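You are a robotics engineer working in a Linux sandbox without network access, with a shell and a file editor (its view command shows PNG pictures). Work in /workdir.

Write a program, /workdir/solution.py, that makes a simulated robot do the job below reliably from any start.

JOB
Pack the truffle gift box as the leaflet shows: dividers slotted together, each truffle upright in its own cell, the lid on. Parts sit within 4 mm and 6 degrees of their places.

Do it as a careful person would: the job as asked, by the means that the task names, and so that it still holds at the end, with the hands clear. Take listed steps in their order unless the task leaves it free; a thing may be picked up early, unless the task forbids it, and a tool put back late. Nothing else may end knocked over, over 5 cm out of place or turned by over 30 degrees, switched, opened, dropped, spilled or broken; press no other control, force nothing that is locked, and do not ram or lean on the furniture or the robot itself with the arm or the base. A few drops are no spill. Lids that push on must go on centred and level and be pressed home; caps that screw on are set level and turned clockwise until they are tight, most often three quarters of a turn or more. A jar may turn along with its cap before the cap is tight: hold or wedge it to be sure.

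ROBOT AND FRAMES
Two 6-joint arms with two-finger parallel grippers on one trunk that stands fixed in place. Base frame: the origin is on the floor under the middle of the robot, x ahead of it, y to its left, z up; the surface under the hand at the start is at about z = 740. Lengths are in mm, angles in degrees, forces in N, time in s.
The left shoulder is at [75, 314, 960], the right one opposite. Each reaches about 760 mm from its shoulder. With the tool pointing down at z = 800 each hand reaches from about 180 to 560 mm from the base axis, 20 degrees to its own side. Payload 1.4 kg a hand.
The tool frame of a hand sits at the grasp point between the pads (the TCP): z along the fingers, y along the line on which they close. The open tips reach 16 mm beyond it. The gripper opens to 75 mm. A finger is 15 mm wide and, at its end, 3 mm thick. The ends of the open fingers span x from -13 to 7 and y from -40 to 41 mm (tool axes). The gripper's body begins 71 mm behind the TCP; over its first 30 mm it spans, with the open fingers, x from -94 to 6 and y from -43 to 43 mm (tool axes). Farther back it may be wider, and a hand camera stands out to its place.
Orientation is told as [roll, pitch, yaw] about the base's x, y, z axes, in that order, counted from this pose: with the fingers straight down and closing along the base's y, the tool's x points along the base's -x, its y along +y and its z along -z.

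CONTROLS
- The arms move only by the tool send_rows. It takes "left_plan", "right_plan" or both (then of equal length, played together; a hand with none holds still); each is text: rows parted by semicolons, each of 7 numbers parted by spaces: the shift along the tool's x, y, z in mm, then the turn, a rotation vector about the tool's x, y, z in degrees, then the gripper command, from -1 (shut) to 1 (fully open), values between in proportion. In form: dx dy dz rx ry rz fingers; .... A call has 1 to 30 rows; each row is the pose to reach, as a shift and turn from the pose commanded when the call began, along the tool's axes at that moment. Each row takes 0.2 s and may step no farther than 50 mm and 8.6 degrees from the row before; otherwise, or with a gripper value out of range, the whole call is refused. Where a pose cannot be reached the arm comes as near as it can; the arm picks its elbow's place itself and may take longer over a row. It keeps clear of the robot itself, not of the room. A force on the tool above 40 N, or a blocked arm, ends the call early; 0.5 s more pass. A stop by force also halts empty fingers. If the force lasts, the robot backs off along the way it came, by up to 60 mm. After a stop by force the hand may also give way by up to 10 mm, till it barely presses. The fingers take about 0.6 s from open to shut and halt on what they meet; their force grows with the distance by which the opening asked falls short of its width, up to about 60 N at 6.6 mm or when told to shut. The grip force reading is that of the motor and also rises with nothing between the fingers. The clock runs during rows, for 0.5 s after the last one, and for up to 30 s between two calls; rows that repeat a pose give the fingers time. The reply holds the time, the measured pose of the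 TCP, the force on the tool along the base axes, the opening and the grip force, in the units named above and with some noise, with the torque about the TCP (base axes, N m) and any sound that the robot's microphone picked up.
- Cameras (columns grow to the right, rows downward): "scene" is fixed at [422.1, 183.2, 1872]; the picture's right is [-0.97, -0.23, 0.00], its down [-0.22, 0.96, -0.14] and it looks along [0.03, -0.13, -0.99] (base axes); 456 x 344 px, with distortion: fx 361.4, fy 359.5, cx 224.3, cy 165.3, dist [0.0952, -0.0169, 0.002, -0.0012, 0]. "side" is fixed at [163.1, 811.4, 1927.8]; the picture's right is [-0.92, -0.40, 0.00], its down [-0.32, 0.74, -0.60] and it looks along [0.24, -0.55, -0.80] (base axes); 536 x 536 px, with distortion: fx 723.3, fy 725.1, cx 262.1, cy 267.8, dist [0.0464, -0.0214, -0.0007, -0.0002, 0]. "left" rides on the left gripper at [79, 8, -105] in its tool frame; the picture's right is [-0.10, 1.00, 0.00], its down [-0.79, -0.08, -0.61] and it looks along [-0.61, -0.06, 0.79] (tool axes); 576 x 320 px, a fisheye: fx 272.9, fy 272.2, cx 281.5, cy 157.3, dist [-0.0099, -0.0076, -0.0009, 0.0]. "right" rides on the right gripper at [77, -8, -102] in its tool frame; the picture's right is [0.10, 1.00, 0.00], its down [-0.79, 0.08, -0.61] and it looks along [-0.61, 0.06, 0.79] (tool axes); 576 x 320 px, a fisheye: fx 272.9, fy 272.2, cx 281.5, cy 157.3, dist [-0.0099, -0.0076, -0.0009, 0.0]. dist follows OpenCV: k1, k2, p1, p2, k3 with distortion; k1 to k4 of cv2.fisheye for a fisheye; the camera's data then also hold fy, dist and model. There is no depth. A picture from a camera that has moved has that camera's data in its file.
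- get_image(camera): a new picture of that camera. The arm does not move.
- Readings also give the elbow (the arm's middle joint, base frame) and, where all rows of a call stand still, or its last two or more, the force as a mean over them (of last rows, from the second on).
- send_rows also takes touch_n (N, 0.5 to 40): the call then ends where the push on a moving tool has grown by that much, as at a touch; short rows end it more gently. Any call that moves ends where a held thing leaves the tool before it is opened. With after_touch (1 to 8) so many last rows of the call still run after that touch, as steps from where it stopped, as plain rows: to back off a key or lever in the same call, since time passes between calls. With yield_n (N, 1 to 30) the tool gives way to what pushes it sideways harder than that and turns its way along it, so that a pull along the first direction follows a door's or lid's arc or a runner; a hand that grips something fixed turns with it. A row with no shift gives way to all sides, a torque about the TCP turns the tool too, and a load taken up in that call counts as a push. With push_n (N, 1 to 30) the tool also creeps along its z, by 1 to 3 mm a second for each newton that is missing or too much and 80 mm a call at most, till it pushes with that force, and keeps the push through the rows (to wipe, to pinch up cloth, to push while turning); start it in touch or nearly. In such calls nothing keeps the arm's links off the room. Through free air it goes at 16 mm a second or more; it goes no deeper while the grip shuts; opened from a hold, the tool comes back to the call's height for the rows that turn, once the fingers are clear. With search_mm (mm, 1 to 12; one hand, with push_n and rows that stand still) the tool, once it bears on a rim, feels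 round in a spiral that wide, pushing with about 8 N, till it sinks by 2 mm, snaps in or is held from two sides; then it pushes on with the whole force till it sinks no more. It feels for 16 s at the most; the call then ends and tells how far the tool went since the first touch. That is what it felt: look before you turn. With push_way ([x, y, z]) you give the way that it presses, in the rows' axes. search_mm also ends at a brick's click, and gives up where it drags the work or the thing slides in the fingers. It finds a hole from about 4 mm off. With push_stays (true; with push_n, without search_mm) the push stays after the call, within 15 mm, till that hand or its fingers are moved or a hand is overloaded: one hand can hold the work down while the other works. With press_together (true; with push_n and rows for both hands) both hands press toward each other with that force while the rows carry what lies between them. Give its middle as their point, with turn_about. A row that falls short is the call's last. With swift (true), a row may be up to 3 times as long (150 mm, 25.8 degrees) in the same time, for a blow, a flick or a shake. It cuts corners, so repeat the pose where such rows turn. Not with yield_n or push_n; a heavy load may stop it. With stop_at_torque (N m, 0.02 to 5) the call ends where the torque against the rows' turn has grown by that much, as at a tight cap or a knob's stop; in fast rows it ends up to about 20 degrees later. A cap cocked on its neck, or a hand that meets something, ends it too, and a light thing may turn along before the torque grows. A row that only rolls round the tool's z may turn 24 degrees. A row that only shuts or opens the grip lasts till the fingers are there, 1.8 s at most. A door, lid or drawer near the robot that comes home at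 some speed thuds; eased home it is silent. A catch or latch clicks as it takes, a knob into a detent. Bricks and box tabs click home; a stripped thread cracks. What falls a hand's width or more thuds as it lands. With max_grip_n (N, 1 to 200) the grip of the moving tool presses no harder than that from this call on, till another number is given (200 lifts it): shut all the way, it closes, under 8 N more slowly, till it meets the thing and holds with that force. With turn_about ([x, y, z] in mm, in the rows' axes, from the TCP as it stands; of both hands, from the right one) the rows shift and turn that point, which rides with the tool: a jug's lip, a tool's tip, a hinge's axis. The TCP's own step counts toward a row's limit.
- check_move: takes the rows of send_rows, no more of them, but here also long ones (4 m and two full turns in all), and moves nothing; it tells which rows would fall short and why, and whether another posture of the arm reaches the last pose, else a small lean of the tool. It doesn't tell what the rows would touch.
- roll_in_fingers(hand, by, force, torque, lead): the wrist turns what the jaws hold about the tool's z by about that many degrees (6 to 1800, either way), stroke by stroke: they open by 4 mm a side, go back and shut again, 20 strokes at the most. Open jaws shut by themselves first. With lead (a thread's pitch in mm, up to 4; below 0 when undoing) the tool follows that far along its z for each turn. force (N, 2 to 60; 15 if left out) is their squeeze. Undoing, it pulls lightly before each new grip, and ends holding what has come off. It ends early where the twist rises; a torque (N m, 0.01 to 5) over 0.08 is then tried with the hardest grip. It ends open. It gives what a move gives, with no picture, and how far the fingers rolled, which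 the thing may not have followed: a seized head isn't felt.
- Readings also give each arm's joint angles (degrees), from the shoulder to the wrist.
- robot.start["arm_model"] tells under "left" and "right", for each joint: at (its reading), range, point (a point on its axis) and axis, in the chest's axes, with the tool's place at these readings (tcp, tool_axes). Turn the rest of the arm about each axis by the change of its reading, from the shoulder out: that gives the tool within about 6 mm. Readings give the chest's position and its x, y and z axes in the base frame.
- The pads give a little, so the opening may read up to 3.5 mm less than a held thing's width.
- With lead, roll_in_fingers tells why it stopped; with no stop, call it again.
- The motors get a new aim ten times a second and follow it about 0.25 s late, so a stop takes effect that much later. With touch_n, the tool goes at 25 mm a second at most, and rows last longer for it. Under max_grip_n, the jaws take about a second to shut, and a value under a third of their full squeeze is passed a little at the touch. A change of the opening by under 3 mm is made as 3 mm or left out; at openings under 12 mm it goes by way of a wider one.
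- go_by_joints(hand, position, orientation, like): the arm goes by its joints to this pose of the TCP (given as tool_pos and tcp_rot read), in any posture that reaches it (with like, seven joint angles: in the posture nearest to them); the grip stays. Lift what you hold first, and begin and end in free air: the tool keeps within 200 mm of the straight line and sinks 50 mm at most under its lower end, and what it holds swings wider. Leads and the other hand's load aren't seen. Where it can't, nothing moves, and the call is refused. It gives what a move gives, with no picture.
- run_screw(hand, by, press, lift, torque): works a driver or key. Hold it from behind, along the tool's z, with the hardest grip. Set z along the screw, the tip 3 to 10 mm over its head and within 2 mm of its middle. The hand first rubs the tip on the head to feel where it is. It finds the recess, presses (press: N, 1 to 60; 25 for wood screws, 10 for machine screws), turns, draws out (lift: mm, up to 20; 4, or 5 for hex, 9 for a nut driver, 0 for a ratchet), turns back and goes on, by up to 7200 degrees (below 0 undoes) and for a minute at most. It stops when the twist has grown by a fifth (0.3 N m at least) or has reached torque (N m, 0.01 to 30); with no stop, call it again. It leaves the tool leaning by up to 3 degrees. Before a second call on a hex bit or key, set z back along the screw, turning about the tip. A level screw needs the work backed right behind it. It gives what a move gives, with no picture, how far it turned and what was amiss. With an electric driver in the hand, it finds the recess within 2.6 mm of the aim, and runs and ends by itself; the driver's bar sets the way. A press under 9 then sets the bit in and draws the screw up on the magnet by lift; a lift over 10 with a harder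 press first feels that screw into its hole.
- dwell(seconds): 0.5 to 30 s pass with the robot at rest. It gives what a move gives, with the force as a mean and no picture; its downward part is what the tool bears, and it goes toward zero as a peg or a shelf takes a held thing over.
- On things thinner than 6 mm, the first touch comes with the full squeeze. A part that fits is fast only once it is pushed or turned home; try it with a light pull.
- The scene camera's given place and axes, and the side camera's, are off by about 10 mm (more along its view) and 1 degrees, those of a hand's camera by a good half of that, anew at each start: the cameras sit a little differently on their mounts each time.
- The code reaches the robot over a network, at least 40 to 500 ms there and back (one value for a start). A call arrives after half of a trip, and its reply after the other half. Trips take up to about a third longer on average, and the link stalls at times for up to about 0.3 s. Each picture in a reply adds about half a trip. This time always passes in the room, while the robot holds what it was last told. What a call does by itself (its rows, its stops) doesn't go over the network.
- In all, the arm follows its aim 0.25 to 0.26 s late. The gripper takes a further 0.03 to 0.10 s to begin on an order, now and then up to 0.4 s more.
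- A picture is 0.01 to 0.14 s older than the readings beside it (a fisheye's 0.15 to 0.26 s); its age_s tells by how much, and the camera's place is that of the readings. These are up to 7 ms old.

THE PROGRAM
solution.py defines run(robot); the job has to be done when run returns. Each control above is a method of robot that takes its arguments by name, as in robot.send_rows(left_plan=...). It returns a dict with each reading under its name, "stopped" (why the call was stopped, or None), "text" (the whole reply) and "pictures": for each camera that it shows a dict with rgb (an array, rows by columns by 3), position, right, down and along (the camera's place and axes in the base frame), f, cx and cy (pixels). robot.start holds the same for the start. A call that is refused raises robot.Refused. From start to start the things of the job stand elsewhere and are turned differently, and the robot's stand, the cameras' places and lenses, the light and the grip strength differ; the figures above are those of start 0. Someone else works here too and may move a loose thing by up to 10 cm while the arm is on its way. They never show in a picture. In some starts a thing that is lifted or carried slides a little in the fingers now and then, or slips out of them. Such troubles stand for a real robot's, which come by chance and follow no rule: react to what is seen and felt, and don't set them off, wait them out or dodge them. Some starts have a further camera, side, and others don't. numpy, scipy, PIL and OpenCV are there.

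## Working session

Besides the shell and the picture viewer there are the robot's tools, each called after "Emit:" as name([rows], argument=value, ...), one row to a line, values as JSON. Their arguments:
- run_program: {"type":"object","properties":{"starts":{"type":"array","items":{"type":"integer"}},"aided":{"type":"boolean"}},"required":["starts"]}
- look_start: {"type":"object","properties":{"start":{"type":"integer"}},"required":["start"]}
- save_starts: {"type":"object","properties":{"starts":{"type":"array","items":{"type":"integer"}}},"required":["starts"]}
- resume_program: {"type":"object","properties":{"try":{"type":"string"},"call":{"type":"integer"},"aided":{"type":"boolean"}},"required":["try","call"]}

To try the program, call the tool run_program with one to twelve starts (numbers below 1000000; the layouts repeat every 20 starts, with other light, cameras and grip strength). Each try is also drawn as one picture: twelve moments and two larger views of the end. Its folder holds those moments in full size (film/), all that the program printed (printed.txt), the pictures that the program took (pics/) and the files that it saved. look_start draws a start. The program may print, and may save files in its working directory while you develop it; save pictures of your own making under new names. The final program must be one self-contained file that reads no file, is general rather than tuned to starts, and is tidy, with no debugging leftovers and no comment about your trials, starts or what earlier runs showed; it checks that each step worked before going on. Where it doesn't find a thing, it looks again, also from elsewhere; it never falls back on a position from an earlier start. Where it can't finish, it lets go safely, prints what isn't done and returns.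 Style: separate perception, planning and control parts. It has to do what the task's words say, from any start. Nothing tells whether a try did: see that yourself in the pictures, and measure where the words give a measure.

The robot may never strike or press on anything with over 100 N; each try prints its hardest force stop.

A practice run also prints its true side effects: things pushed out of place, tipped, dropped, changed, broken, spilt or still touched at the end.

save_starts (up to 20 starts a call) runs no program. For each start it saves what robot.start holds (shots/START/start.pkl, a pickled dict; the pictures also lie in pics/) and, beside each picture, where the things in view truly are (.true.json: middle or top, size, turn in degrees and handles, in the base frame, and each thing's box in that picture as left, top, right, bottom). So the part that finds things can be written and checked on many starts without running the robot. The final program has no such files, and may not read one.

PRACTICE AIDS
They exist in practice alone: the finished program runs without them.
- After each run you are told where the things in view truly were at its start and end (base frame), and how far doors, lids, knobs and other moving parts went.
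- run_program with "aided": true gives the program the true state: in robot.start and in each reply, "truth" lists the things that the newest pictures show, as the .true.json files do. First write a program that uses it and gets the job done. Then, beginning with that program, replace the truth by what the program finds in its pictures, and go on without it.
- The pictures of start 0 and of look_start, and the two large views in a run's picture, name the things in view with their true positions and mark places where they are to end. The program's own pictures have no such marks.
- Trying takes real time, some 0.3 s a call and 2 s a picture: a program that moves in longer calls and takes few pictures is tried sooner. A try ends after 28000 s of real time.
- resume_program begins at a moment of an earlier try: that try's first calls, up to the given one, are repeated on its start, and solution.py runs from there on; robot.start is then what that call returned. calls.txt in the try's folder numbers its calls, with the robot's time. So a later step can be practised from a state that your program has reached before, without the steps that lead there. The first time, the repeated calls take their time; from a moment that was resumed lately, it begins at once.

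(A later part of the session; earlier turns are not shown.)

Emit:
resume_program(try="088_start4201", call=150, aided=true)

```text
start 4201: the program ran to its end; ended at 480 s after 118 calls; force stops 0; side effects: none; picture: runs/095_start4201/film.png
truly, at the start (base frame, mm): gift box middle [564.0, -2.0, 759.0], turned -119.0 degrees; long divider middle [658.0, 350.0, 759.0], turned -90.0 degrees; long divider middle [698.0, 350.0, 759.0], turned -90.0 degrees; short divider middle [448.0, -275.0, 759.0], turned -90.0 degrees; short divider middle [483.0, -275.0, 759.0], turned -90.0 degrees; short divider middle [518.0, -275.0, 759.0], turned -90.0 degrees; carob truffle middle [468.0, 437.0, 763.0], turned -90.0 degrees; carob truffle middle [468.0, 379.0, 763.0], turned -90.0 degrees; carob truffle middle [468.0, 321.0, 763.0], turned -90.0 degrees; carob truffle middle [468.0, 263.0, 763.0], turned -90.0 degrees; coconut truffle middle [528.0, 437.0, 763.0], turned -90.0 degrees; coconut truffle middle [528.0, 379.0, 763.0], turned -90.0 degrees; coconut truffle middle [528.0, 321.0, 763.0], turned -90.0 degrees; coconut truffle middle [528.0, 263.0, 763.0], turned -90.0 degrees; raspberry truffle middle [588.0, 437.0, 763.0], turned -90.0 degrees; raspberry truffle middle [588.0, 379.0, 763.0], turned -90.0 degrees
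truly, at the end (base frame, mm): gift box middle [403.0, 11.0, 759.0], turned -89.0 degrees; long divider middle [382.0, 11.0, 756.0], turned -89.0 degrees; long divider middle [425.0, 12.0, 756.0], turned -89.0 degrees; short divider middle [338.0, -191.0, 741.0], turned -109.0 degrees; short divider middle [403.0, 11.0, 756.0], turned -179.0 degrees; short divider middle [518.0, -275.0, 759.0], turned -90.0 degrees; carob truffle middle [333.0, 436.0, 763.0], turned -92.0 degrees; carob truffle middle [332.0, 378.0, 763.0], turned -91.0 degrees; carob truffle middle [330.0, 320.0, 763.0], turned -91.0 degrees; carob truffle middle [329.0, 262.0, 763.0], turned -91.0 degrees; coconut truffle middle [393.0, 435.0, 763.0], turned -92.0 degrees; coconut truffle middle [392.0, 377.0, 763.0], turned -91.0 degrees; coconut truffle middle [390.0, 319.0, 763.0], turned -91.0 degrees; coconut truffle middle [389.0, 261.0, 763.0], turned -91.0 degrees; raspberry truffle middle [453.0, 433.0, 763.0], turned -92.0 degrees; raspberry truffle middle [451.0, 375.0, 763.0], turned -91.0 degrees
resumed /workdir/runs/088_start4201/cp_02.pkl
Trouble (place a short divider): the short divider isn't in the fingers
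Trouble (place a short divider): lost sight of the short divider
undone [] 2
```

```bash
cd /workdir && ls runs | tail -8 && cat runs/094_start4200/notes.txt | tail -40; echo ------; cat runs/095_start4201/notes.txt | tail -40; cat runs/095_start4201/printed.txt | tail -20
```

```text
088_start4218
089_start4203
090_start4200
091_start4201
092_start9000
093_start4203
094_start4200
095_start4201
 198  413 move right [ 281.59 -310.13  868.8 ] [ 1.6  -0.15 -1.2  -0.22 -0.19  0.02] [ 0.6 -0.1 -1.9] 0.10 74.60 None
 199  417 move left [410.27  11.92 844.38] [-0.1  -1.31 -0.01 -0.19 -0.08 -0.41] [-4.8  4.3  0. ] 30.70 1.60 None
 200  419 locate left box 0.90 [  7.97 -10.28  -1.54   1.2    0.07  -0.35]
 201  422 move left [400.89   5.24 844.22] [ 0.49  0.46 -0.24  0.14  0.    0.05] [ 1.8 -1.9  0.6] 31.10 1.60 None
 202  424 locate left box 0.89 [ 1.59 -1.46 -0.24 -0.38  0.03  0.04]
 202  424 card -1.00 45.12 64.42
 203  429 move left [399.61   4.97 790.93] [-0.04  1.08  4.46  0.17  0.04  0.09] [-0.4  1.   8.4] 5.80 2.20 None
 204  430 locate left box 0.86 [-0.36 -0.29 -0.01  1.49 -0.11  0.01]
 204  430 level [ 0.    0.01  4.   -0.14  0.   -0.  ] [(407, 22, 778, -132, 0)]
 205  433 move left [399.72   4.98 790.73] [ 0.06  1.08  4.26  0.24 -0.03  0.09] [ 0.4 -0.1  8.2] 60.30 1.40 None
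 206  436 move left [399.52   4.58 797.88] [-0.14  0.68 -2.64  0.3   0.18  0.03] [ 0.6 -0.9 -1.8] 60.20 1.40 None
 207  437 locate left box 0.86 [ 0.53 -0.06 -0.04 -0.61  0.02  0.12]
 208  444 move left [397.54   8.87 796.42] [-0.2   1.32 -0.57  0.11  0.14  0.59] [ 3.5 -3.7 -1.8] 60.20 1.40 None
 209  446 move left [397.65   8.67 797.25] [-0.1   1.12  2.33 -0.08 -0.07  0.64] [ 0.8 -0.7  0.6] 59.60 1.40 None
 210  447 locate left box 0.85 [-0.59  0.49  0.07  0.6  -0.12  0.01]
 210  447 offset [-0.53  0.49  2.79 -0.22 -0.08  0.52] [(406, 21, 759, -87, 0)] [(407, 22, 783, -177, 0)]
 211  450 move left [398.54   7.79 794.87] [0.23 0.74 2.06 0.06 0.17 0.36] [-2.1  1.9  1. ] 60.60 1.40 None
 212  451 locate left box 0.84 [ 0.18 -0.12 -0.02 -0.06 -0.02 -0.01]
 212  451 offset [ 0.11 -0.29 -0.14  0.14  0.25 -0.24] [(407, 21, 759, -87, 0)] [(407, 21, 781, -178, 1)]
 213  454 move left [398.35   7.3  792.31] [0.03 0.24 2.56 0.06 0.17 0.26] [-0.2  1.2  0.4] 60.40 1.40 None
 214  456 move left [398.45   7.3  789.29] [0.13 0.24 2.56 0.07 0.07 0.26] [-0.2 -0.5  1.1] 60.20 1.40 None
 215  458 move left [398.94   7.09 786.31] [0.63 0.04 2.56 0.06 0.17 0.26] [-0.8  0.7  1.9] 60.40 1.40 None
 216  459 move left [399.04   7.29 784.01] [0.73 0.24 3.26 0.06 0.17 0.26] [-0.7  0.4  1.7] 60.30 1.40 None
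 217  461 move left [398.84   7.29 780.21] [0.53 0.24 2.46 0.06 0.17 0.26] [-0.7 -0.2  1.7] 60.30 1.40 None
 218  463 move left [398.55   7.3  777.41] [0.23 0.24 2.66 0.06 0.17 0.26] [-0.7  0.8  1.7] 60.00 1.40 None
 219  465 move left [398.34   7.5  774.31] [0.03 0.44 2.56 0.06 0.17 0.26] [ 0.4 -0.5  0.6] 59.70 1.40 None
 220  467 move left [398.05   7.31 771.61] [-0.27  0.24  2.86  0.06  0.17  0.26] [-1.1 -0.3  1.4] 60.30 1.40 None
 221  470 move left [398.25   7.4  770.11] [-0.07  0.34  4.36  0.06  0.17  0.26] [-0.2 -0.5  5.8] 60.50 1.40 None
 222  471 locate left box 0.85 [-0.53 -0.25 -0.01  0.83 -0.04  0.05]
 222  471 offset [-0.17 -0.99  0.19  0.11  0.3  -0.34] [(407, 21, 759, -87, 0)] [(407, 20, 756, -178, 0)]
 223  474 move left [397.67   7.03 769.22] [-0.67 -0.06  3.46  0.16  0.17  0.18] [0.5 1.2 2. ] 0.00 16.30 None
 224  475 move left [397.55   7.61 814.65] [-0.77  0.54 -1.14  0.16  0.27  0.18] [ 0.8 -0.2 -2.3] 0.00 16.30 None
 225  477 move left [417.09  56.   839.85] [-0.9   0.6  -0.13  0.08 -0.14  0.29] [ 4.5 -3.4  0. ] 0.00 75.00 None
 226  478 locate left box 0.87 [-1.57  2.44  0.18  0.2   0.18  0.03]
 227  481 move left [361.21 -11.47 839.91] [-1.06  0.43 -0.12 -0.1   0.24 -0.5 ] [ 1.7 -1.4 -1.3] 0.00 75.00 None
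 228  482 locate left box 0.82 [ 1.96 -1.53 -0.14 -0.77 -0.21  0.14]
 228  482 fit short divider 0.96 [-0.   -0.79 -0.36 -1.05]
 229  484 move left [361.21 -11.47 839.24] [-0.53  0.21  0.04 -0.05  0.12 -0.25] [ 2.3 -1.8 -1.2] 0.00 75.00 None
 230  486 move left [279.74 310.09 870.05] [-0.26  0.12  0.11 -0.05 -0.22  0.33] [ 2.6  0.3 -0.3] 0.10 75.00 None
 231  486 move right [ 281.59 -310.03  869.11] [ 0.8   0.03 -0.3  -0.01 -0.09  0.11] [-0.8  0.1 -0.7] 0.00 74.60 None
------
 218  442 move right [ 481.41 -278.02  785.8 ] [ 0.55  0.25 -3.41  0.09 -0.   -0.02] [ 1.3 -0.5 -2.2] 30.80 1.40 None
 219  444 move right [ 482.22 -278.41  846.62] [ 1.35 -0.15 -2.61  0.09  0.2   0.01] [ 0.3  0.3 -1.9] 30.30 1.40 None
 220  449 move right [400.02  12.88 844.4 ] [-0.56  1.24  0.49  0.29  0.01  0.34] [-2.  -2.5  0.5] 30.40 1.40 None
 221  450 locate right box 0.91 [ 0.57  3.09 -0.44 -0.02  0.21  0.07]
 221  450 card 0.50 54.31 64.04
 222  455 move right [396.83  11.25 791.99] [-0.26 -0.58  6.07 -0.07 -0.07  0.18] [ 0.2  0.  10.7] 6.30 2.20 None
 223  456 locate right box 0.84 [ 0.65  0.49  0.26  1.17 -0.02 -0.35]
 223  456 level [ 0.01 -0.02  2.93  0.42  0.23  0.  ] [(404, 10, 778, -133, 0)]
 224  459 move right [396.74  11.45 791.47] [-0.36 -0.38  5.57  0.07 -0.21  0.28] [ 1.3  2.  10.8] 60.20 1.40 None
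 225  461 move right [396.24  11.25 797.81] [-0.78 -0.49 -3.2  -0.38  0.23  0.27] [ 0.7 -0.2 -1.8] 60.00 1.40 None
 226  462 locate right box 0.88 [ 1.34  0.26  0.3  -0.97 -0.26 -0.11]
 227  468 move right [394.2   16.61 796.41] [-0.7  -0.73 -1.07 -0.3  -0.06  0.01] [ 3.3  3.2 -0.1] 59.90 1.40 None
 228  471 move right [394.4   17.11 797.88] [-0.5  -0.23  2.43 -0.1  -0.26  0.05] [ 0.2 -0.1  1.5] 59.70 1.40 None
 229  472 locate right box 0.93 [ 0.29 -0.56  0.03  0.64 -0.12  0.01]
 229  472 offset [-0.93 -0.7   3.34 -0.27 -0.24  0.06] [(403, 11, 759, -89, 0)] [(403, 10, 784, -179, 0)]
 230  475 move right [395.79  17.33 795.69] [-0.13 -0.63  2.95  0.03 -0.6  -0.  ] [-0.7  0.1  1.6] 59.90 1.40 None
 231  476 locate right box 0.92 [-0.78 -0.47 -0.11  0.18 -0.1  -0.08]
 231  476 offset [-0.12  0.68  0.6   0.06 -0.45  0.06] [(403, 11, 759, -89, 0)] [(403, 11, 782, -179, 1)]
 232  479 move right [395.2   17.42 792.08] [-0.73 -0.53  2.15 -0.07 -0.5  -0.03] [-2.4 -2.9  0.8] 60.00 1.40 None
 233  480 move right [396.    18.42 789.97] [ 0.07  0.47  3.05  0.03 -0.6  -0.  ] [0.5 0.2 0.7] 60.10 1.40 None
 234  482 move right [396.    18.12 787.57] [ 0.07  0.17  3.65  0.03 -0.6  -0.  ] [-0.3 -0.7  1.9] 59.90 1.40 None
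 235  484 move right [395.49  17.32 783.38] [-0.43 -0.63  2.45 -0.07 -0.5  -0.03] [0.9 1.1 1.6] 59.40 1.40 None
 236  486 move right [395.3   17.32 780.67] [-0.63 -0.63  2.75  0.03 -0.6  -0.  ] [-0.3 -1.   1.5] 60.00 1.40 None
 237  488 move right [395.4   17.22 778.37] [-0.53 -0.73  3.45  0.03 -0.6  -0.  ] [-1.2 -0.5  1.5] 60.00 1.40 None
 238  490 move right [394.9   17.42 775.18] [-1.03 -0.53  3.25 -0.07 -0.5  -0.03] [-1.7 -1.7  0.5] 60.10 1.40 None
 239  492 move right [395.5   17.42 772.28] [-0.43 -0.53  3.35 -0.07 -0.5  -0.03] [-4.  -3.   0.4] 60.10 1.40 None
 240  494 move right [395.59  17.33 770.59] [-0.33 -0.63  4.65 -0.07 -0.4  -0.03] [0.1 0.1 4.2] 60.10 1.40 None
 241  496 move right [395.29  17.32 770.09] [-0.63 -0.63  7.15 -0.07 -0.4  -0.03] [1.  1.3 6.5] 59.80 1.40 None
 242  497 locate right box 0.93 [-0.2  -0.06 -0.    0.96  0.08  0.02]
 242  497 offset [-0.4   0.41 -0.24  0.03 -0.16  0.01] [(403, 11, 759, -89, 0)] [(403, 11, 756, -179, 0)]
 243  500 move right [394.9   18.41 771.09] [-1.03  0.47  8.15  0.03 -0.4   0.1 ] [ 1.2  0.4 -0.4] 0.10 16.60 None
 244  501 move right [395.1   18.12 811.2 ] [-0.83  0.17 -1.75 -0.07 -0.3   0.07] [ 0.8  0.1 -1.1] 0.10 16.60 None
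 245  503 move right [358.37  37.18 841.69] [ 1.58  0.8   1.73 -0.06 -0.43 -0.47] [-1.4 -2.9 -1.5] 0.00 74.90 None
 246  504 locate right box 0.92 [-0.05  1.08  0.16 -0.74  0.01  0.03]
 247  506 move right [415.16 -29.85 839.55] [-1.82 -0.14 -0.47 -0.67 -0.03 -0.28] [ 4.   3.3 -0.3] 0.00 74.90 None
 248  507 locate right box 0.87 [-1.82 -1.52 -0.25  0.63  0.36 -0.03]
 248  507 fit short divider 0.99 [-0.    0.39  0.03  0.8 ]
 249  509 move left [282.24 309.64 869.45] [ 0.85 -0.31 -0.16  0.07 -0.11 -0.04] [-0.3 -0.2  0.7] 0.10 74.90 None
 250  510 move right [415.06 -29.95 840.18] [-1.01 -0.17 -0.24 -0.33 -0.02 -0.14] [ 2.6  3.6 -0.1] 0.10 74.90 None
 251  512 move right [ 282.49 -309.68  869.45] [ 2.49  0.3  -0.56  0.53  0.01  0.39] [ 2.5 -0.1 -0.4] 0.30 74.90 None
resumed /workdir/runs/088_start4201/cp_02.pkl
Trouble (place a short divider): the short divider isn't in the fingers
Trouble (place a short divider): lost sight of the short divider
undone [] 2
```

```bash
cd /workdir && wc -l src/*.py && cat src/80_job.py
```

```text
     8 src/05_head.py
   114 src/10_geom.py
    38 src/20_kin.py
   304 src/25_shapes.py
   171 src/30_view.py
   108 src/35_fit.py
    50 src/40_find.py
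   210 src/45_eye.py
   335 src/50_survey.py
   284 src/55_plan.py
   227 src/60_arm.py
   626 src/70_skills.py
   290 src/80_job.py
  2765 total


class Packer:
    """The job, step by step. A step that runs into trouble is begun again after a fresh look round."""

    TRIES = 5

    def __init__(self, robot):
        self.robot = robot
        self.left, self.right = self.arms = [Arm(robot, hand) for hand in ("left", "right")]
        self.box, self.lid = Site("box", BOX), Site("lid", LID)
        self.trays = {arm: Site(arm.hand + " tray", TRAY) for arm in self.arms}
        self.box_at_hand = self.troubled = False
        self.taken = None   # for the card under way: its arm, itself, and what else stood on its tray
        self.reopenings = 0
        self.steps = self.plan()

    def plan(self):
        """The steps, as (name, function, its arguments)."""
        return ([("wake the %s arm" % arm.hand, wake, arm) for arm in (self.right, self.left)]
                + [("find the box, the lid and the trays", self.take_overview)]
                + [("calibrate the %s arm" % arm.hand, self.calibrate, arm) for arm in self.arms]
                + [("place a " + kind, self.place_card, kind, place) for kind, place in DIVIDERS]
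                + [("place a %s truffle" % kind, self.place_truffle, kind, place) for kind, place in TRUFFLES]
                + [("push the %s tray back" % arm.hand, self.tidy, arm) for arm in self.arms]
                + self.plan_closing())

    def plan_closing(self):
        return [("check the truffles", self.inspect), ("match the arms", self.match), ("put the lid on", self.close_box),
                ("check the truffles under the lid", self.inspect_closed)]

    def work(self):
        """Goes through the steps, and returns the names of those that aren't done."""
        undone = []
        while self.steps:
            checkpoint(self)
            name, step, *arguments = self.steps[0]
            if not any(self.attempt(name, step, arguments) for _ in range(self.TRIES)):
                if self.carrier or step not in (self.tidy, self.inspect, self.match):
                    break
                undone.append(name)
            self.steps.pop(0)
        return undone + [name for name, *_ in self.steps]

    def attempt(self, name, step, arguments):
        try:
            if self.troubled:
                self.recover()
            step(*arguments)
            self.troubled = False
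        except Trouble as trouble:
            print("Trouble (%s): %s" % (name, trouble))
            note("TROUBLE", name, trouble)
            self.troubled = True
        return not self.troubled

    @property
    def carrier(self):
        """The arm that holds something, if any."""
        return next((arm for arm in self.arms if arm.load), None)

    def use(self, arm):
        """Gives the work space to this arm."""
        for other in self.arms:
            if other is not arm:
                other.park()
        return arm

    def recover(self):
        """Clears the hands, and forgets what may have changed."""
        for arm in self.arms:
            if not arm.load and arm.closed:
                arm.fingers(arm.opening + 4 if arm.opening > 16 else 16)
            arm.park()
            if arm.load:
                check_load(arm, arm.eye.view())
            self.trays[arm].things = []
        self.box_at_hand = False
        self.take_overview()

    def take_overview(self):
        """Finds the sites with the fixed cameras."""
        for arm in self.arms:
            arm.park()
        sites = {"box": self.box, "lid": self.lid, "left": self.trays[self.left], "right": self.trays[self.right]}
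        for camera in ("scene", "side", "scene"):
            if sites and camera in self.robot.start["pictures"]:
                for name, found in overview(View(self.robot.get_image(camera=camera)["pictures"][camera])).items():
                    if found is not None and name in sites:
                        sites.pop(name).take_hint(found)
        for site in sites.values():
            if site.pose is None:
                raise Trouble("can't find the " + site.name)

    def bring_box(self):
        """Makes sure that the box stands at the work place."""
        for _ in range(4):
            if self.box_at_hand:
                return
            arm = self.use(self.right if self.left.load else self.left)
            find(arm, self.box)
            self.box_at_hand = at_work_place(self.box, 32, 14)
            if not self.box_at_hand:
                fetch_box(arm, self.box)
        raise Trouble("the box doesn't come along")

    def calibrate(self, arm):
        self.bring_box()
        calibrate(self.use(arm), self.box)

    def choose(self, kind):
        """The nearest loose part of this kind, and the arm that has it on its tray. A lying truffle's kind is unsure."""
        def choices(unsure=()):
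            return [(arm, thing) for arm, tray in self.trays.items() for thing in tray.things
                    if thing.kind == kind or thing.shape in unsure]

        for arm in sorted(self.arms, key=lambda arm: len(self.trays[arm].things)):
            if not choices():
                survey(self.use(arm), self.trays[arm], self.box, self.lid)
        options = choices() or choices(TOPPLED if kind in FLAVOURS else ())
        if not options:
            raise Trouble("can't find a " + kind)
        return min(options, key=lambda choice: self.trays[choice[0]].distance(choice[1]))

    def packed(self, kind, place):
        upright = [thing for thing in self.box.things if thing.kind == kind and thing.shape not in TOPPLED]
        return next((thing for thing in upright if np.linalg.norm((thing.place - place)[:3, 3]) < 12), None)

    def rescue(self, arm, site, truffle):
        tray = self.trays[arm]
        rescue(self.use(arm), site, truffle, tray, [self.box, self.lid, *self.trays.values()])
        survey(arm, tray, self.box, self.lid)

    def gather_strays(self):
        """Takes stock of the box, and brings truffles that have gone astray in or near it to a tray."""
        arm = self.use(self.left)
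        for _ in range(4):
            survey_box(self.box, look_into(arm, self.box, ROUND_BOX), self.trays.values())
            packed = [self.packed(kind, place) for kind, place in TRUFFLES]
            strays = [truffle for truffle in self.box.truffles if truffle not in packed]
            note("strays", tell(self.box), len(strays))
            if not strays:
                return
            if not self.trays[arm].things:
                survey(arm, self.trays[arm], self.box, self.lid)
            self.rescue(arm, self.box, max(strays, key=lambda truffle: truffle.place[2, 3]))

    def ready_truffle(self, kind):
        """Like choose. A truffle that lies, or stands where the hand has no room, is looked at again and then set right."""
        for looks in range(5):
            arm, truffle = self.choose(kind)
            if is_ready(arm, self.trays[arm], truffle, self.box):
                return arm, truffle
            if looks:
                self.rescue(arm, self.trays[arm], truffle)
            else:
                survey(self.use(arm), self.trays[arm], self.box, self.lid)
        raise Trouble("can't stand a %s up" % kind)

    def pick_card(self, kind):
        """Takes up the card that was taken last, if it has gone astray, and otherwise the next one from its tray."""
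        if self.taken and self.taken[1].source:
            arm, _, left_on_tray = self.taken
            self.trays[arm].things = left_on_tray
            site, card = seek_card(self.use(arm), self.trays[arm], self.box, kind)
            if abs(lean_of(card.place)) > STEEPEST:
                take_lying_card(arm, site, card, self.trays[arm], self.box)
            else:
                take_card(arm, site, card)
        else:
            arm, card = self.choose(kind)
            self.taken = arm, card, [thing for thing in self.trays[arm].things if thing is not card]
            pull_tray(self.use(arm), self.trays[arm], card)
            take_card(arm, self.trays[arm], card)

    def place_card(self, kind, place):
        """Brings a divider from its tray to its place in the box, unless it is there."""
        self.bring_box()
        if self.troubled and not self.carrier and not self.packed(kind, place):
            find_seated(self.box, look_into(self.use(self.left), self.box), kind, place)
        if not self.packed(kind, place):
            if not self.carrier:
                self.pick_card(kind)
            if isinstance(self.carrier.load.shape, Dropped):
                hand_over(*sorted(self.arms, key=lambda arm: arm.load is None), self.box)
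            set_card(self.use(self.carrier), self.box, facing_on(self.box, place, -45 * self.carrier.side))
        self.taken = None

    def place_truffle(self, kind, place):
        """The same for a truffle."""
        if self.carrier and self.carrier.load.kind != kind:
            put_back(self.carrier)
        self.bring_box()
        if self.troubled and not self.carrier and not self.packed(kind, place):
            self.gather_strays()
        if not self.packed(kind, place):
            arm, truffle = (self.carrier, self.carrier.load) if self.carrier else self.ready_truffle(kind)
            place = facing_on(self.box, place, -45 * arm.side)
            if not self.use(arm).load:
                take_truffle(arm, self.trays[arm], truffle, place)
            set_truffle(arm, self.box, place)

    def tidy(self, arm):
        tray = self.trays[arm]
        if tray.home is not None:
            return_tray(self.use(arm), tray)

    def inspect(self):
        """Looks at all truffles once more, and sets right those that are missing or off their places."""
        for _ in range(4):
            for kind, place in TRUFFLES:
                self.place_truffle(kind, place)
            views = look_into(self.use(self.left), self.box)
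            for _, place in TRUFFLES:
                check_cell(self.box, views, place)
            parts = [(self.packed(kind, place), place) for kind, place in TRUFFLES]
            note("inspect", *["%+.1f,%+.1f" % tuple(t.place[:2, 3] - p[:2, 3]) if t else None for t, p in parts])
            if not all(truffle for truffle, _ in parts):
                raise Trouble("a truffle is missing from its cell")
            askew = [(truffle, place) for truffle, place in parts if apart(truffle.place, place) > TOLERANCE]
            if not askew:
                return
            for truffle, cell in askew:
                centre_truffle(self.left, self.box, truffle, cell)
        raise Trouble("a truffle stays off its place")

    def match(self):
        self.bring_box()
        self.right.attend(self.lid)   # so that the lid's site keeps the corrections as they are now
        watch_box(self.left, self.box)
        match_arms(self.right, self.left, self.box)

    @property
    def lid_is_over_box(self):
        return apart(self.lid.pose, self.box.last_seen) < BOX_SIZE[1]

    def close_box(self):
        arm, watcher = self.right, self.left
        if not arm.load:
            if self.lid_is_over_box:
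                self.box.pose, self.lid.pose = self.box.last_seen, at_height(self.lid.pose, TABLE_Z + WINDOW)
                watch_box(watcher, self.box)
                if is_closed(watcher, self.box):
                    return
            find(self.use(arm), self.lid)
            take_lid(arm, self.lid)
        self.bring_box()
        watch_box(watcher, self.box)
        see_box(watcher, self.box)
        set_lid(arm, watcher, self.box)

    def inspect_closed(self):
        """The box may have had a jolt while the lid went on: then it is opened, and the last steps are done anew."""
        if jolted_truffles(self.use(self.left), self.box):
            if self.reopenings == 2:
                raise Trouble("a truffle stays off its place")
            print("Truffles have shifted under the lid.")
            self.reopenings += 1
            self.lid.pose = self.box.pose @ lid_seat(self.box)
            self.steps += [("take the lid off again", self.open_box)] + self.plan_closing()

    def open_box(self):
        """Takes the lid back to where it lay, unless it slips off elsewhere."""
        arm = self.use(self.right)
        if not arm.load and self.lid_is_over_box:
            on_box = Site("lid", LID)   # a site of its own, since the arm's errors differ there
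            on_box.pose, on_box.home = at_height(self.lid.pose, lid_seat(self.box)[2, 3] + TABLE_Z), self.lid.home
            arm.attend(self.box)
            find(arm, on_box)
            take_lid(arm, on_box)
        if arm.load:
            self.lid.pose, arm.load.source = self.lid.home, self.lid
            put_back(arm)

    def withdraw(self):
        for arm in sorted(self.arms, key=lambda arm: arm.load is not None):
            with suppress(Trouble):
                if arm.load:
                    put_back(arm)
            with suppress(Trouble):
                arm.let_go(max(arm.opening + 3, 16) if arm.closed else arm.asked_opening)
                arm.park()


def run(robot):
    packer = Packer(robot)
    undone = packer.work()
    packer.withdraw()
    for name in undone:
        print("Not done:", name)
```

```bash
cd /workdir && grep -n -B12 -A6 TROUBLE runs/094_start4200/notes.txt | cut -c1-170; echo ------; grep -n -B14 -A14 TROUBLE runs/095_start4201/notes.txt | cut -c1-170; cat dev/e33.py
```

```text
61- 182  358 meet [407.44 135.04 834.46] (array([403.25, 130.14, 829.87]), np.float64(-39.82657156643061), 0.6685928353382735) [(404, 142, 832, 141, 2)]
62- 183  363 move left [397.4  135.28 891.55] [-0.7   1.01 -1.07  0.43  0.12  0.35] [-1.8  0.  -0.9] 0.00 13.90 None
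63- 184  364 locate left air 0.00 [0. 0. 0. 0. 0. 0.]
64- 184  364 fit short divider 0.89 [ 0.25  1.01  0.03 -1.51]
65- 185  366 move left [398.97 135.21 863.28] [ 0.04  0.36  1.82 -0.18 -0.27  0.27] [-0.5 -0.8  1.3] 0.00 13.90 None
66- 186  367 locate left air 0.00 [0. 0. 0. 0. 0. 0.]
67- 186  367 fit short divider 0.94 [-1.2  -0.44 -0.09 -3.5 ]
68- 187  369 move left [396.88 135.63 848.21] [-0.87  0.33  0.74 -0.12 -0.2   0.26] [ 0.5 -0.6  2.2] 0.10 13.90 None
69- 188  373 move left [397.48 134.55 847.48] [ 0.17 -0.93 -0.43 -0.07  0.18 -0.02] [0.1 0.1 2. ] 30.50 1.40 None
70- 189  376 move left [397.38 134.65 847.38] [ 0.07 -0.83 -0.53 -0.07  0.18 -0.02] [ 1.1 -0.1  1. ] 30.40 1.40 None
71- 190  379 move right [431.27 105.39 834.17] [-0.04 -0.63 -0.78 -0.08 -0.12  0.  ] [-0.6 -0.7  3. ] 0.00 34.60 None
72- 191  381 move right [416.25  86.95 823.92] [ 15.53  19.56 -11.84  -2.11   2.29   0.21] [ 1.8  3.4 -3.2] 0.10 34.60 None
73: 191  381 TROUBLE place a short divider the right arm doesn't get there
74- 192  385 move left [282.04 309.44 868.98] [ 2.04 -0.59 -1.08 -0.19  0.21 -0.48] [ 3.2  0.9 -0.6] 30.80 1.40 None
75- 193  386 card -0.25 63.52 60.02
76- 194  393 move right [ 279.4  -308.83  863.05] [-0.81  1.36 -7.72  2.02 -2.43 -0.14] [-0.8 -0.4  1. ] 0.10 34.60 None
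77- 196  406 move right [334.85 -16.53 850.39] [-0.99 -2.38  0.44 -0.16  0.41 -0.26] [2.  1.8 0.4] 0.10 74.60 None
78- 197  407 locate right box 0.86 [26.01 22.55  0.74  0.51 -0.08 -0.01]
79- 198  413 move right [ 281.59 -310.13  868.8 ] [ 1.6  -0.15 -1.2  -0.22 -0.19  0.02] [ 0.6 -0.1 -1.9] 0.10 74.60 None
------
33- 155  304 dropped 60 0.72 0.89 [-168.08  112.46    4.54] 72.93 65.18
34- 155  304 notches 13.71
35- 155  304 notches 591.47
36- 155  304 sought [ 413.85 -159.35  744.68] 72.11 65.17 [(415, -163, 746, -107, 115)]
37- 155  306 edges [(0.6, 29, 34.0), (0.4, 37, 34.0), (0.0, -44, 34.0), (-0.2, -52, 34.0), (-2.4, 29, 28.0)]
38- 156  310 move right [ 421.36 -129.73  803.5 ] [-1.61  1.37  0.9   0.28  0.11 -0.12] [ 0.6 -0.1 -0.4] 0.10 34.90 None
39- 157  311 locate right right tray 0.97 [-0.27  2.42  0.45 -0.04 -0.09 -0.03]
40- 158  313 move right [ 421.06 -130.23  769.56] [-0.56 -0.33 -1.05  0.13  0.21  0.03] [-5.2 -2.5  0.2] 0.10 34.90 None
41- 159  314 locate right right tray 1.00 [-0.24  0.05 -0.02  0.01 -0.03  0.08]
42- 160  316 move right [ 420.86 -130.53  755.83] [-0.57 -0.74  3.25  0.2  -0.06  0.05] [-2.1 -0.1  7.1] 0.40 34.90 None
43- 161  317 move right [ 420.96 -130.03  756.53] [-0.47 -0.24  0.71  0.2  -0.06  0.15] [-2.1 -0.6  0.6] 0.10 34.90 None
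44- 162  320 move right [ 421.26 -130.33  756.45] [-0.17 -0.54  0.61  0.04  0.1   0.05] [ 0.1 -0.1  2.5] 36.80 0.00 None
45- 163  321 move right [ 421.46 -130.43  766.56] [ 0.03 -0.64 -1.29 -0.03  0.22  0.05] [ 1.9  1.  -2.3] 37.30 0.00 None
46- 164  322 move right [ 420.77 -130.53  823.06] [-0.67 -0.74 -2.79 -0.03  0.22  0.15] [ 0.5  0.2 -2.3] 37.50 0.00 None
47: 164  322 TROUBLE place a short divider the short divider isn't in the fingers
48- 165  323 move right [ 421.07 -130.14  824.14] [-0.03  0.03 -0.29  0.02 -0.11  0.17] [ 3.5  2.2 -2. ] 0.10 15.80 None
49- 166  326 move right [ 281.25 -308.69  871.16] [ 1.27  1.36  1.17 -0.24 -0.02  0.47] [ 3.1 -1.1  0.1] 0.00 15.80 None
50- 168  337 move left [339.09  27.86 850.04] [ 0.26 -1.16  0.05  0.11  0.04  0.18] [-2.9  2.4 -0.4] 0.10 74.90 None
51- 169  339 locate left box 0.93 [42.73 -9.61 -0.3   0.95  0.09  0.21]
52- 170  341 move left [417.82  64.   841.42] [-0.13  0.3   1.39 -0.11 -0.14  0.34] [-4.3  2.  -0.7] 0.10 74.90 None
53- 171  342 locate left box 0.96 [ 1.23 -0.47  0.06  0.36  0.04 -0.2 ]
54- 172  344 move left [360.27  -4.36 840.35] [-1.    0.3   0.41 -0.43  0.42 -0.5 ] [-1.1  0.8 -0.6] 0.10 74.90 None
55- 173  345 locate left box 0.93 [-1.79  0.49 -0.03 -1.19 -0.18 -0.01]
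56- 173  345 fit short divider 0.15 [-0.   -0.36 -0.06  0.1 ]
57- 174  348 move left [279.93 310.26 870.63] [-0.09  0.28  0.58  0.3  -0.12  0.32] [ 2.  -0.4 -0.9] 0.00 74.90 None
58- 175  350 move right [ 527.63 -238.81  871.76] [ 1.82 -0.9   1.78  0.28 -0.26  0.09] [-2.3  0.1  0.5] 0.00 74.90 None
59- 176  352 locate right right tray 0.99 [ 9.02 44.69 -0.26  0.78 -0.49  0.01]
60- 177  355 move right [ 495.37 -250.72  869.59] [-1.04 -1.14 -0.42 -0.29  0.11 -0.43] [ 5.5 -0.1 -0.4] 0.10 74.90 None
61- 178  356 locate right right tray 0.96 [ 0.38 -0.45 -0.07  0.29 -0.01 -0.05]
--
72- 186  371 locate right right tray 0.95 [-1.03 -1.14 -0.19  0.47 -0.05 -0.53]
73- 186  371 dropped -90 0.43 0.77 [-68.25  -0.47  31.81] 89.93 -39.78
74- 186  371 dropped -60 0.44 0.76 [-68.26  -0.43  31.86] 89.94 -39.66
75- 186  372 dropped -30 0.51 0.80 [-60.83   0.45  19.4 ] 91.09 -25.96
76- 186  372 dropped 0 0.49 0.82 [-63.68  -1.18  17.82] 90.86 -1.39
77- 186  372 dropped 30 0.48 0.82 [-63.71  -1.16  17.87] 90.86 -1.27
78- 186  373 dropped 60 0.47 0.79 [-63.82  -0.88  17.96] 90.44 -1.14
79- 186  373 sought [ 521.23 -270.98  760.28] 90.35 -25.96 [(518, -275, 759, -90, 0)]
80- 187  377 move right [ 514.6  -277.9   821.65] [-1.35  0.09 -0.21  0.09  0.07  0.11] [-2.7  0.2 -1.2] 0.10 19.80 None
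81- 188  379 locate right right tray 0.92 [ 0.17  1.21  0.12 -0.24 -0.14  0.23]
82- 188  379 fit short divider 0.52 [-5.59  0.31 -0.74  0.07]
83- 189  380 move right [ 516.23 -282.83  794.15] [ 0.37 -0.28  3.73 -0.2  -0.39  0.1 ] [0.  1.  1.8] 0.00 19.80 None
84- 190  381 locate right right tray 0.91 [ 0.06 -2.43 -0.02 -0.15  0.33  0.13]
85- 190  381 fit short divider 0.44 [-2.87  0.34 -0.41  0.03]
86: 190  381 TROUBLE place a short divider lost sight of the short divider
87- 191  385 move right [ 281.76 -308.37  869.71] [ 1.76  1.64 -0.31  0.49  0.13  0.49] [3.7 0.9 0.1] 0.10 19.80 None
88- 193  394 move left [337.99  27.82 852.55] [-0.88 -1.16  2.57  0.13  0.12  0.38] [-2.3  2.3  0.9] 0.10 74.90 None
89- 194  396 locate left box 0.91 [42.69 -9.85 -0.28  1.02  0.14  0.2 ]
90- 195  398 move left [417.31  63.17 840.47] [-0.93 -0.47  0.38 -0.24 -0.41 -0.15] [-2.6  0.6  0.5] 0.00 74.90 None
91- 196  399 locate left box 0.96 [ 1.33 -0.23  0.11  0.28  0.04 -0.22]
92- 197  401 move left [360.36  -5.29 838.45] [-0.97 -0.66 -1.49 -0.24  0.35 -0.59] [ 3.  -2.5 -0.5] 0.10 74.90 None
93- 198  403 locate left box 0.91 [-1.92  0.97 -0.08 -1.49 -0.14  0.02]
94- 198  403 fit short divider 0.11 [-0.   -0.24  0.    0.1 ]
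95- 199  405 move left [282.74 309.94 869.15] [ 2.71 -0.02 -0.91  0.34 -0.22  0.12] [ 2.5 -0.2  0.6] 0.00 74.90 None
96- 200  407 move right [ 525.29 -289.79  868.47] [ 0.69 -1.61 -1.51  0.39 -0.26  0.2 ] [-5.4 -0.1  0.5] 0.10 74.50 None
97- 201  409 locate right right tray 0.98 [ 9.8  44.64 -0.38  0.33 -0.48 -0.1 ]
98- 202  412 move right [ 498.23 -301.66  867.99] [-1.95 -1.87 -2.05 -0.4   0.46 -0.67] [ 5.7  0.2 -0.8] 0.20 74.50 None
99- 203  413 locate right right tray 0.98 [-0.84  0.   -0.1  -0.51 -0.01  0.06]
100- 204  415 move right [ 538.97 -347.55  871.56] [ 1.82  0.17  1.6  -0.24 -0.35 -0.12] [-6.1  0.8 -1.3] 0.00 74.50 None


def main(robot):
    """resumes a practice drop of run 088 (or later) and places that one card"""
    import glob
    for notes in sorted(glob.glob('/workdir/runs/*/notes.txt'), reverse=True):
        L = open(notes).read().split('\n'); k = next((k for k, l in enumerate(L) if 'practice drop' in l), None)
        if k is None: continue
        n = int(L[k].split()[0]); calls = open(notes[:-9] + 'calls.txt').read().split('\n')
        if any(c.split()[:1] == [str(n)] and abs(float(c.split()[1]) - robot.start['t']) < 0.11 for c in calls): break
    cp = [l.split()[3] for l in L[:k] if ' checkpoint ' in l][-1]; done = sum(' step ' in l for l in L[:k]) - 1
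    job = restore(robot, notes[:-9] + 'cp_%s.pkl' % cp); job.troubled = True; job.steps = job.plan()[done:done + 1]; kind = job.steps[0][2]
    for arm in job.arms:
        arm._take(robot.start); arm.aim = arm.read_pose; arm.asked_opening = arm.opening
    arm = job.left if kind[0] == 'l' else job.right; tray = job.trays[arm]
    card = Thing(kind, UPRIGHT[kind], np.eye(4)); card.source = tray
    left = eval(open(notes[:-9] + 'printed.txt').read().split('] [')[1].split('\n')[0].join(['[', '']))
    cards = [Thing(kind, UPRIGHT[kind], inverse(tray.pose) @ flat_pose(x, y, z - 11, yaw)) for x, y, z, yaw, tilt in left if z == 759 and tilt == 0 and y * arm.side > 260]
    job.taken = arm, card, [t for t in tray.things if t.kind != kind] + cards
    job.TRIES = 3
    print('undone', job.work(), len(cards)); job.withdraw()
```

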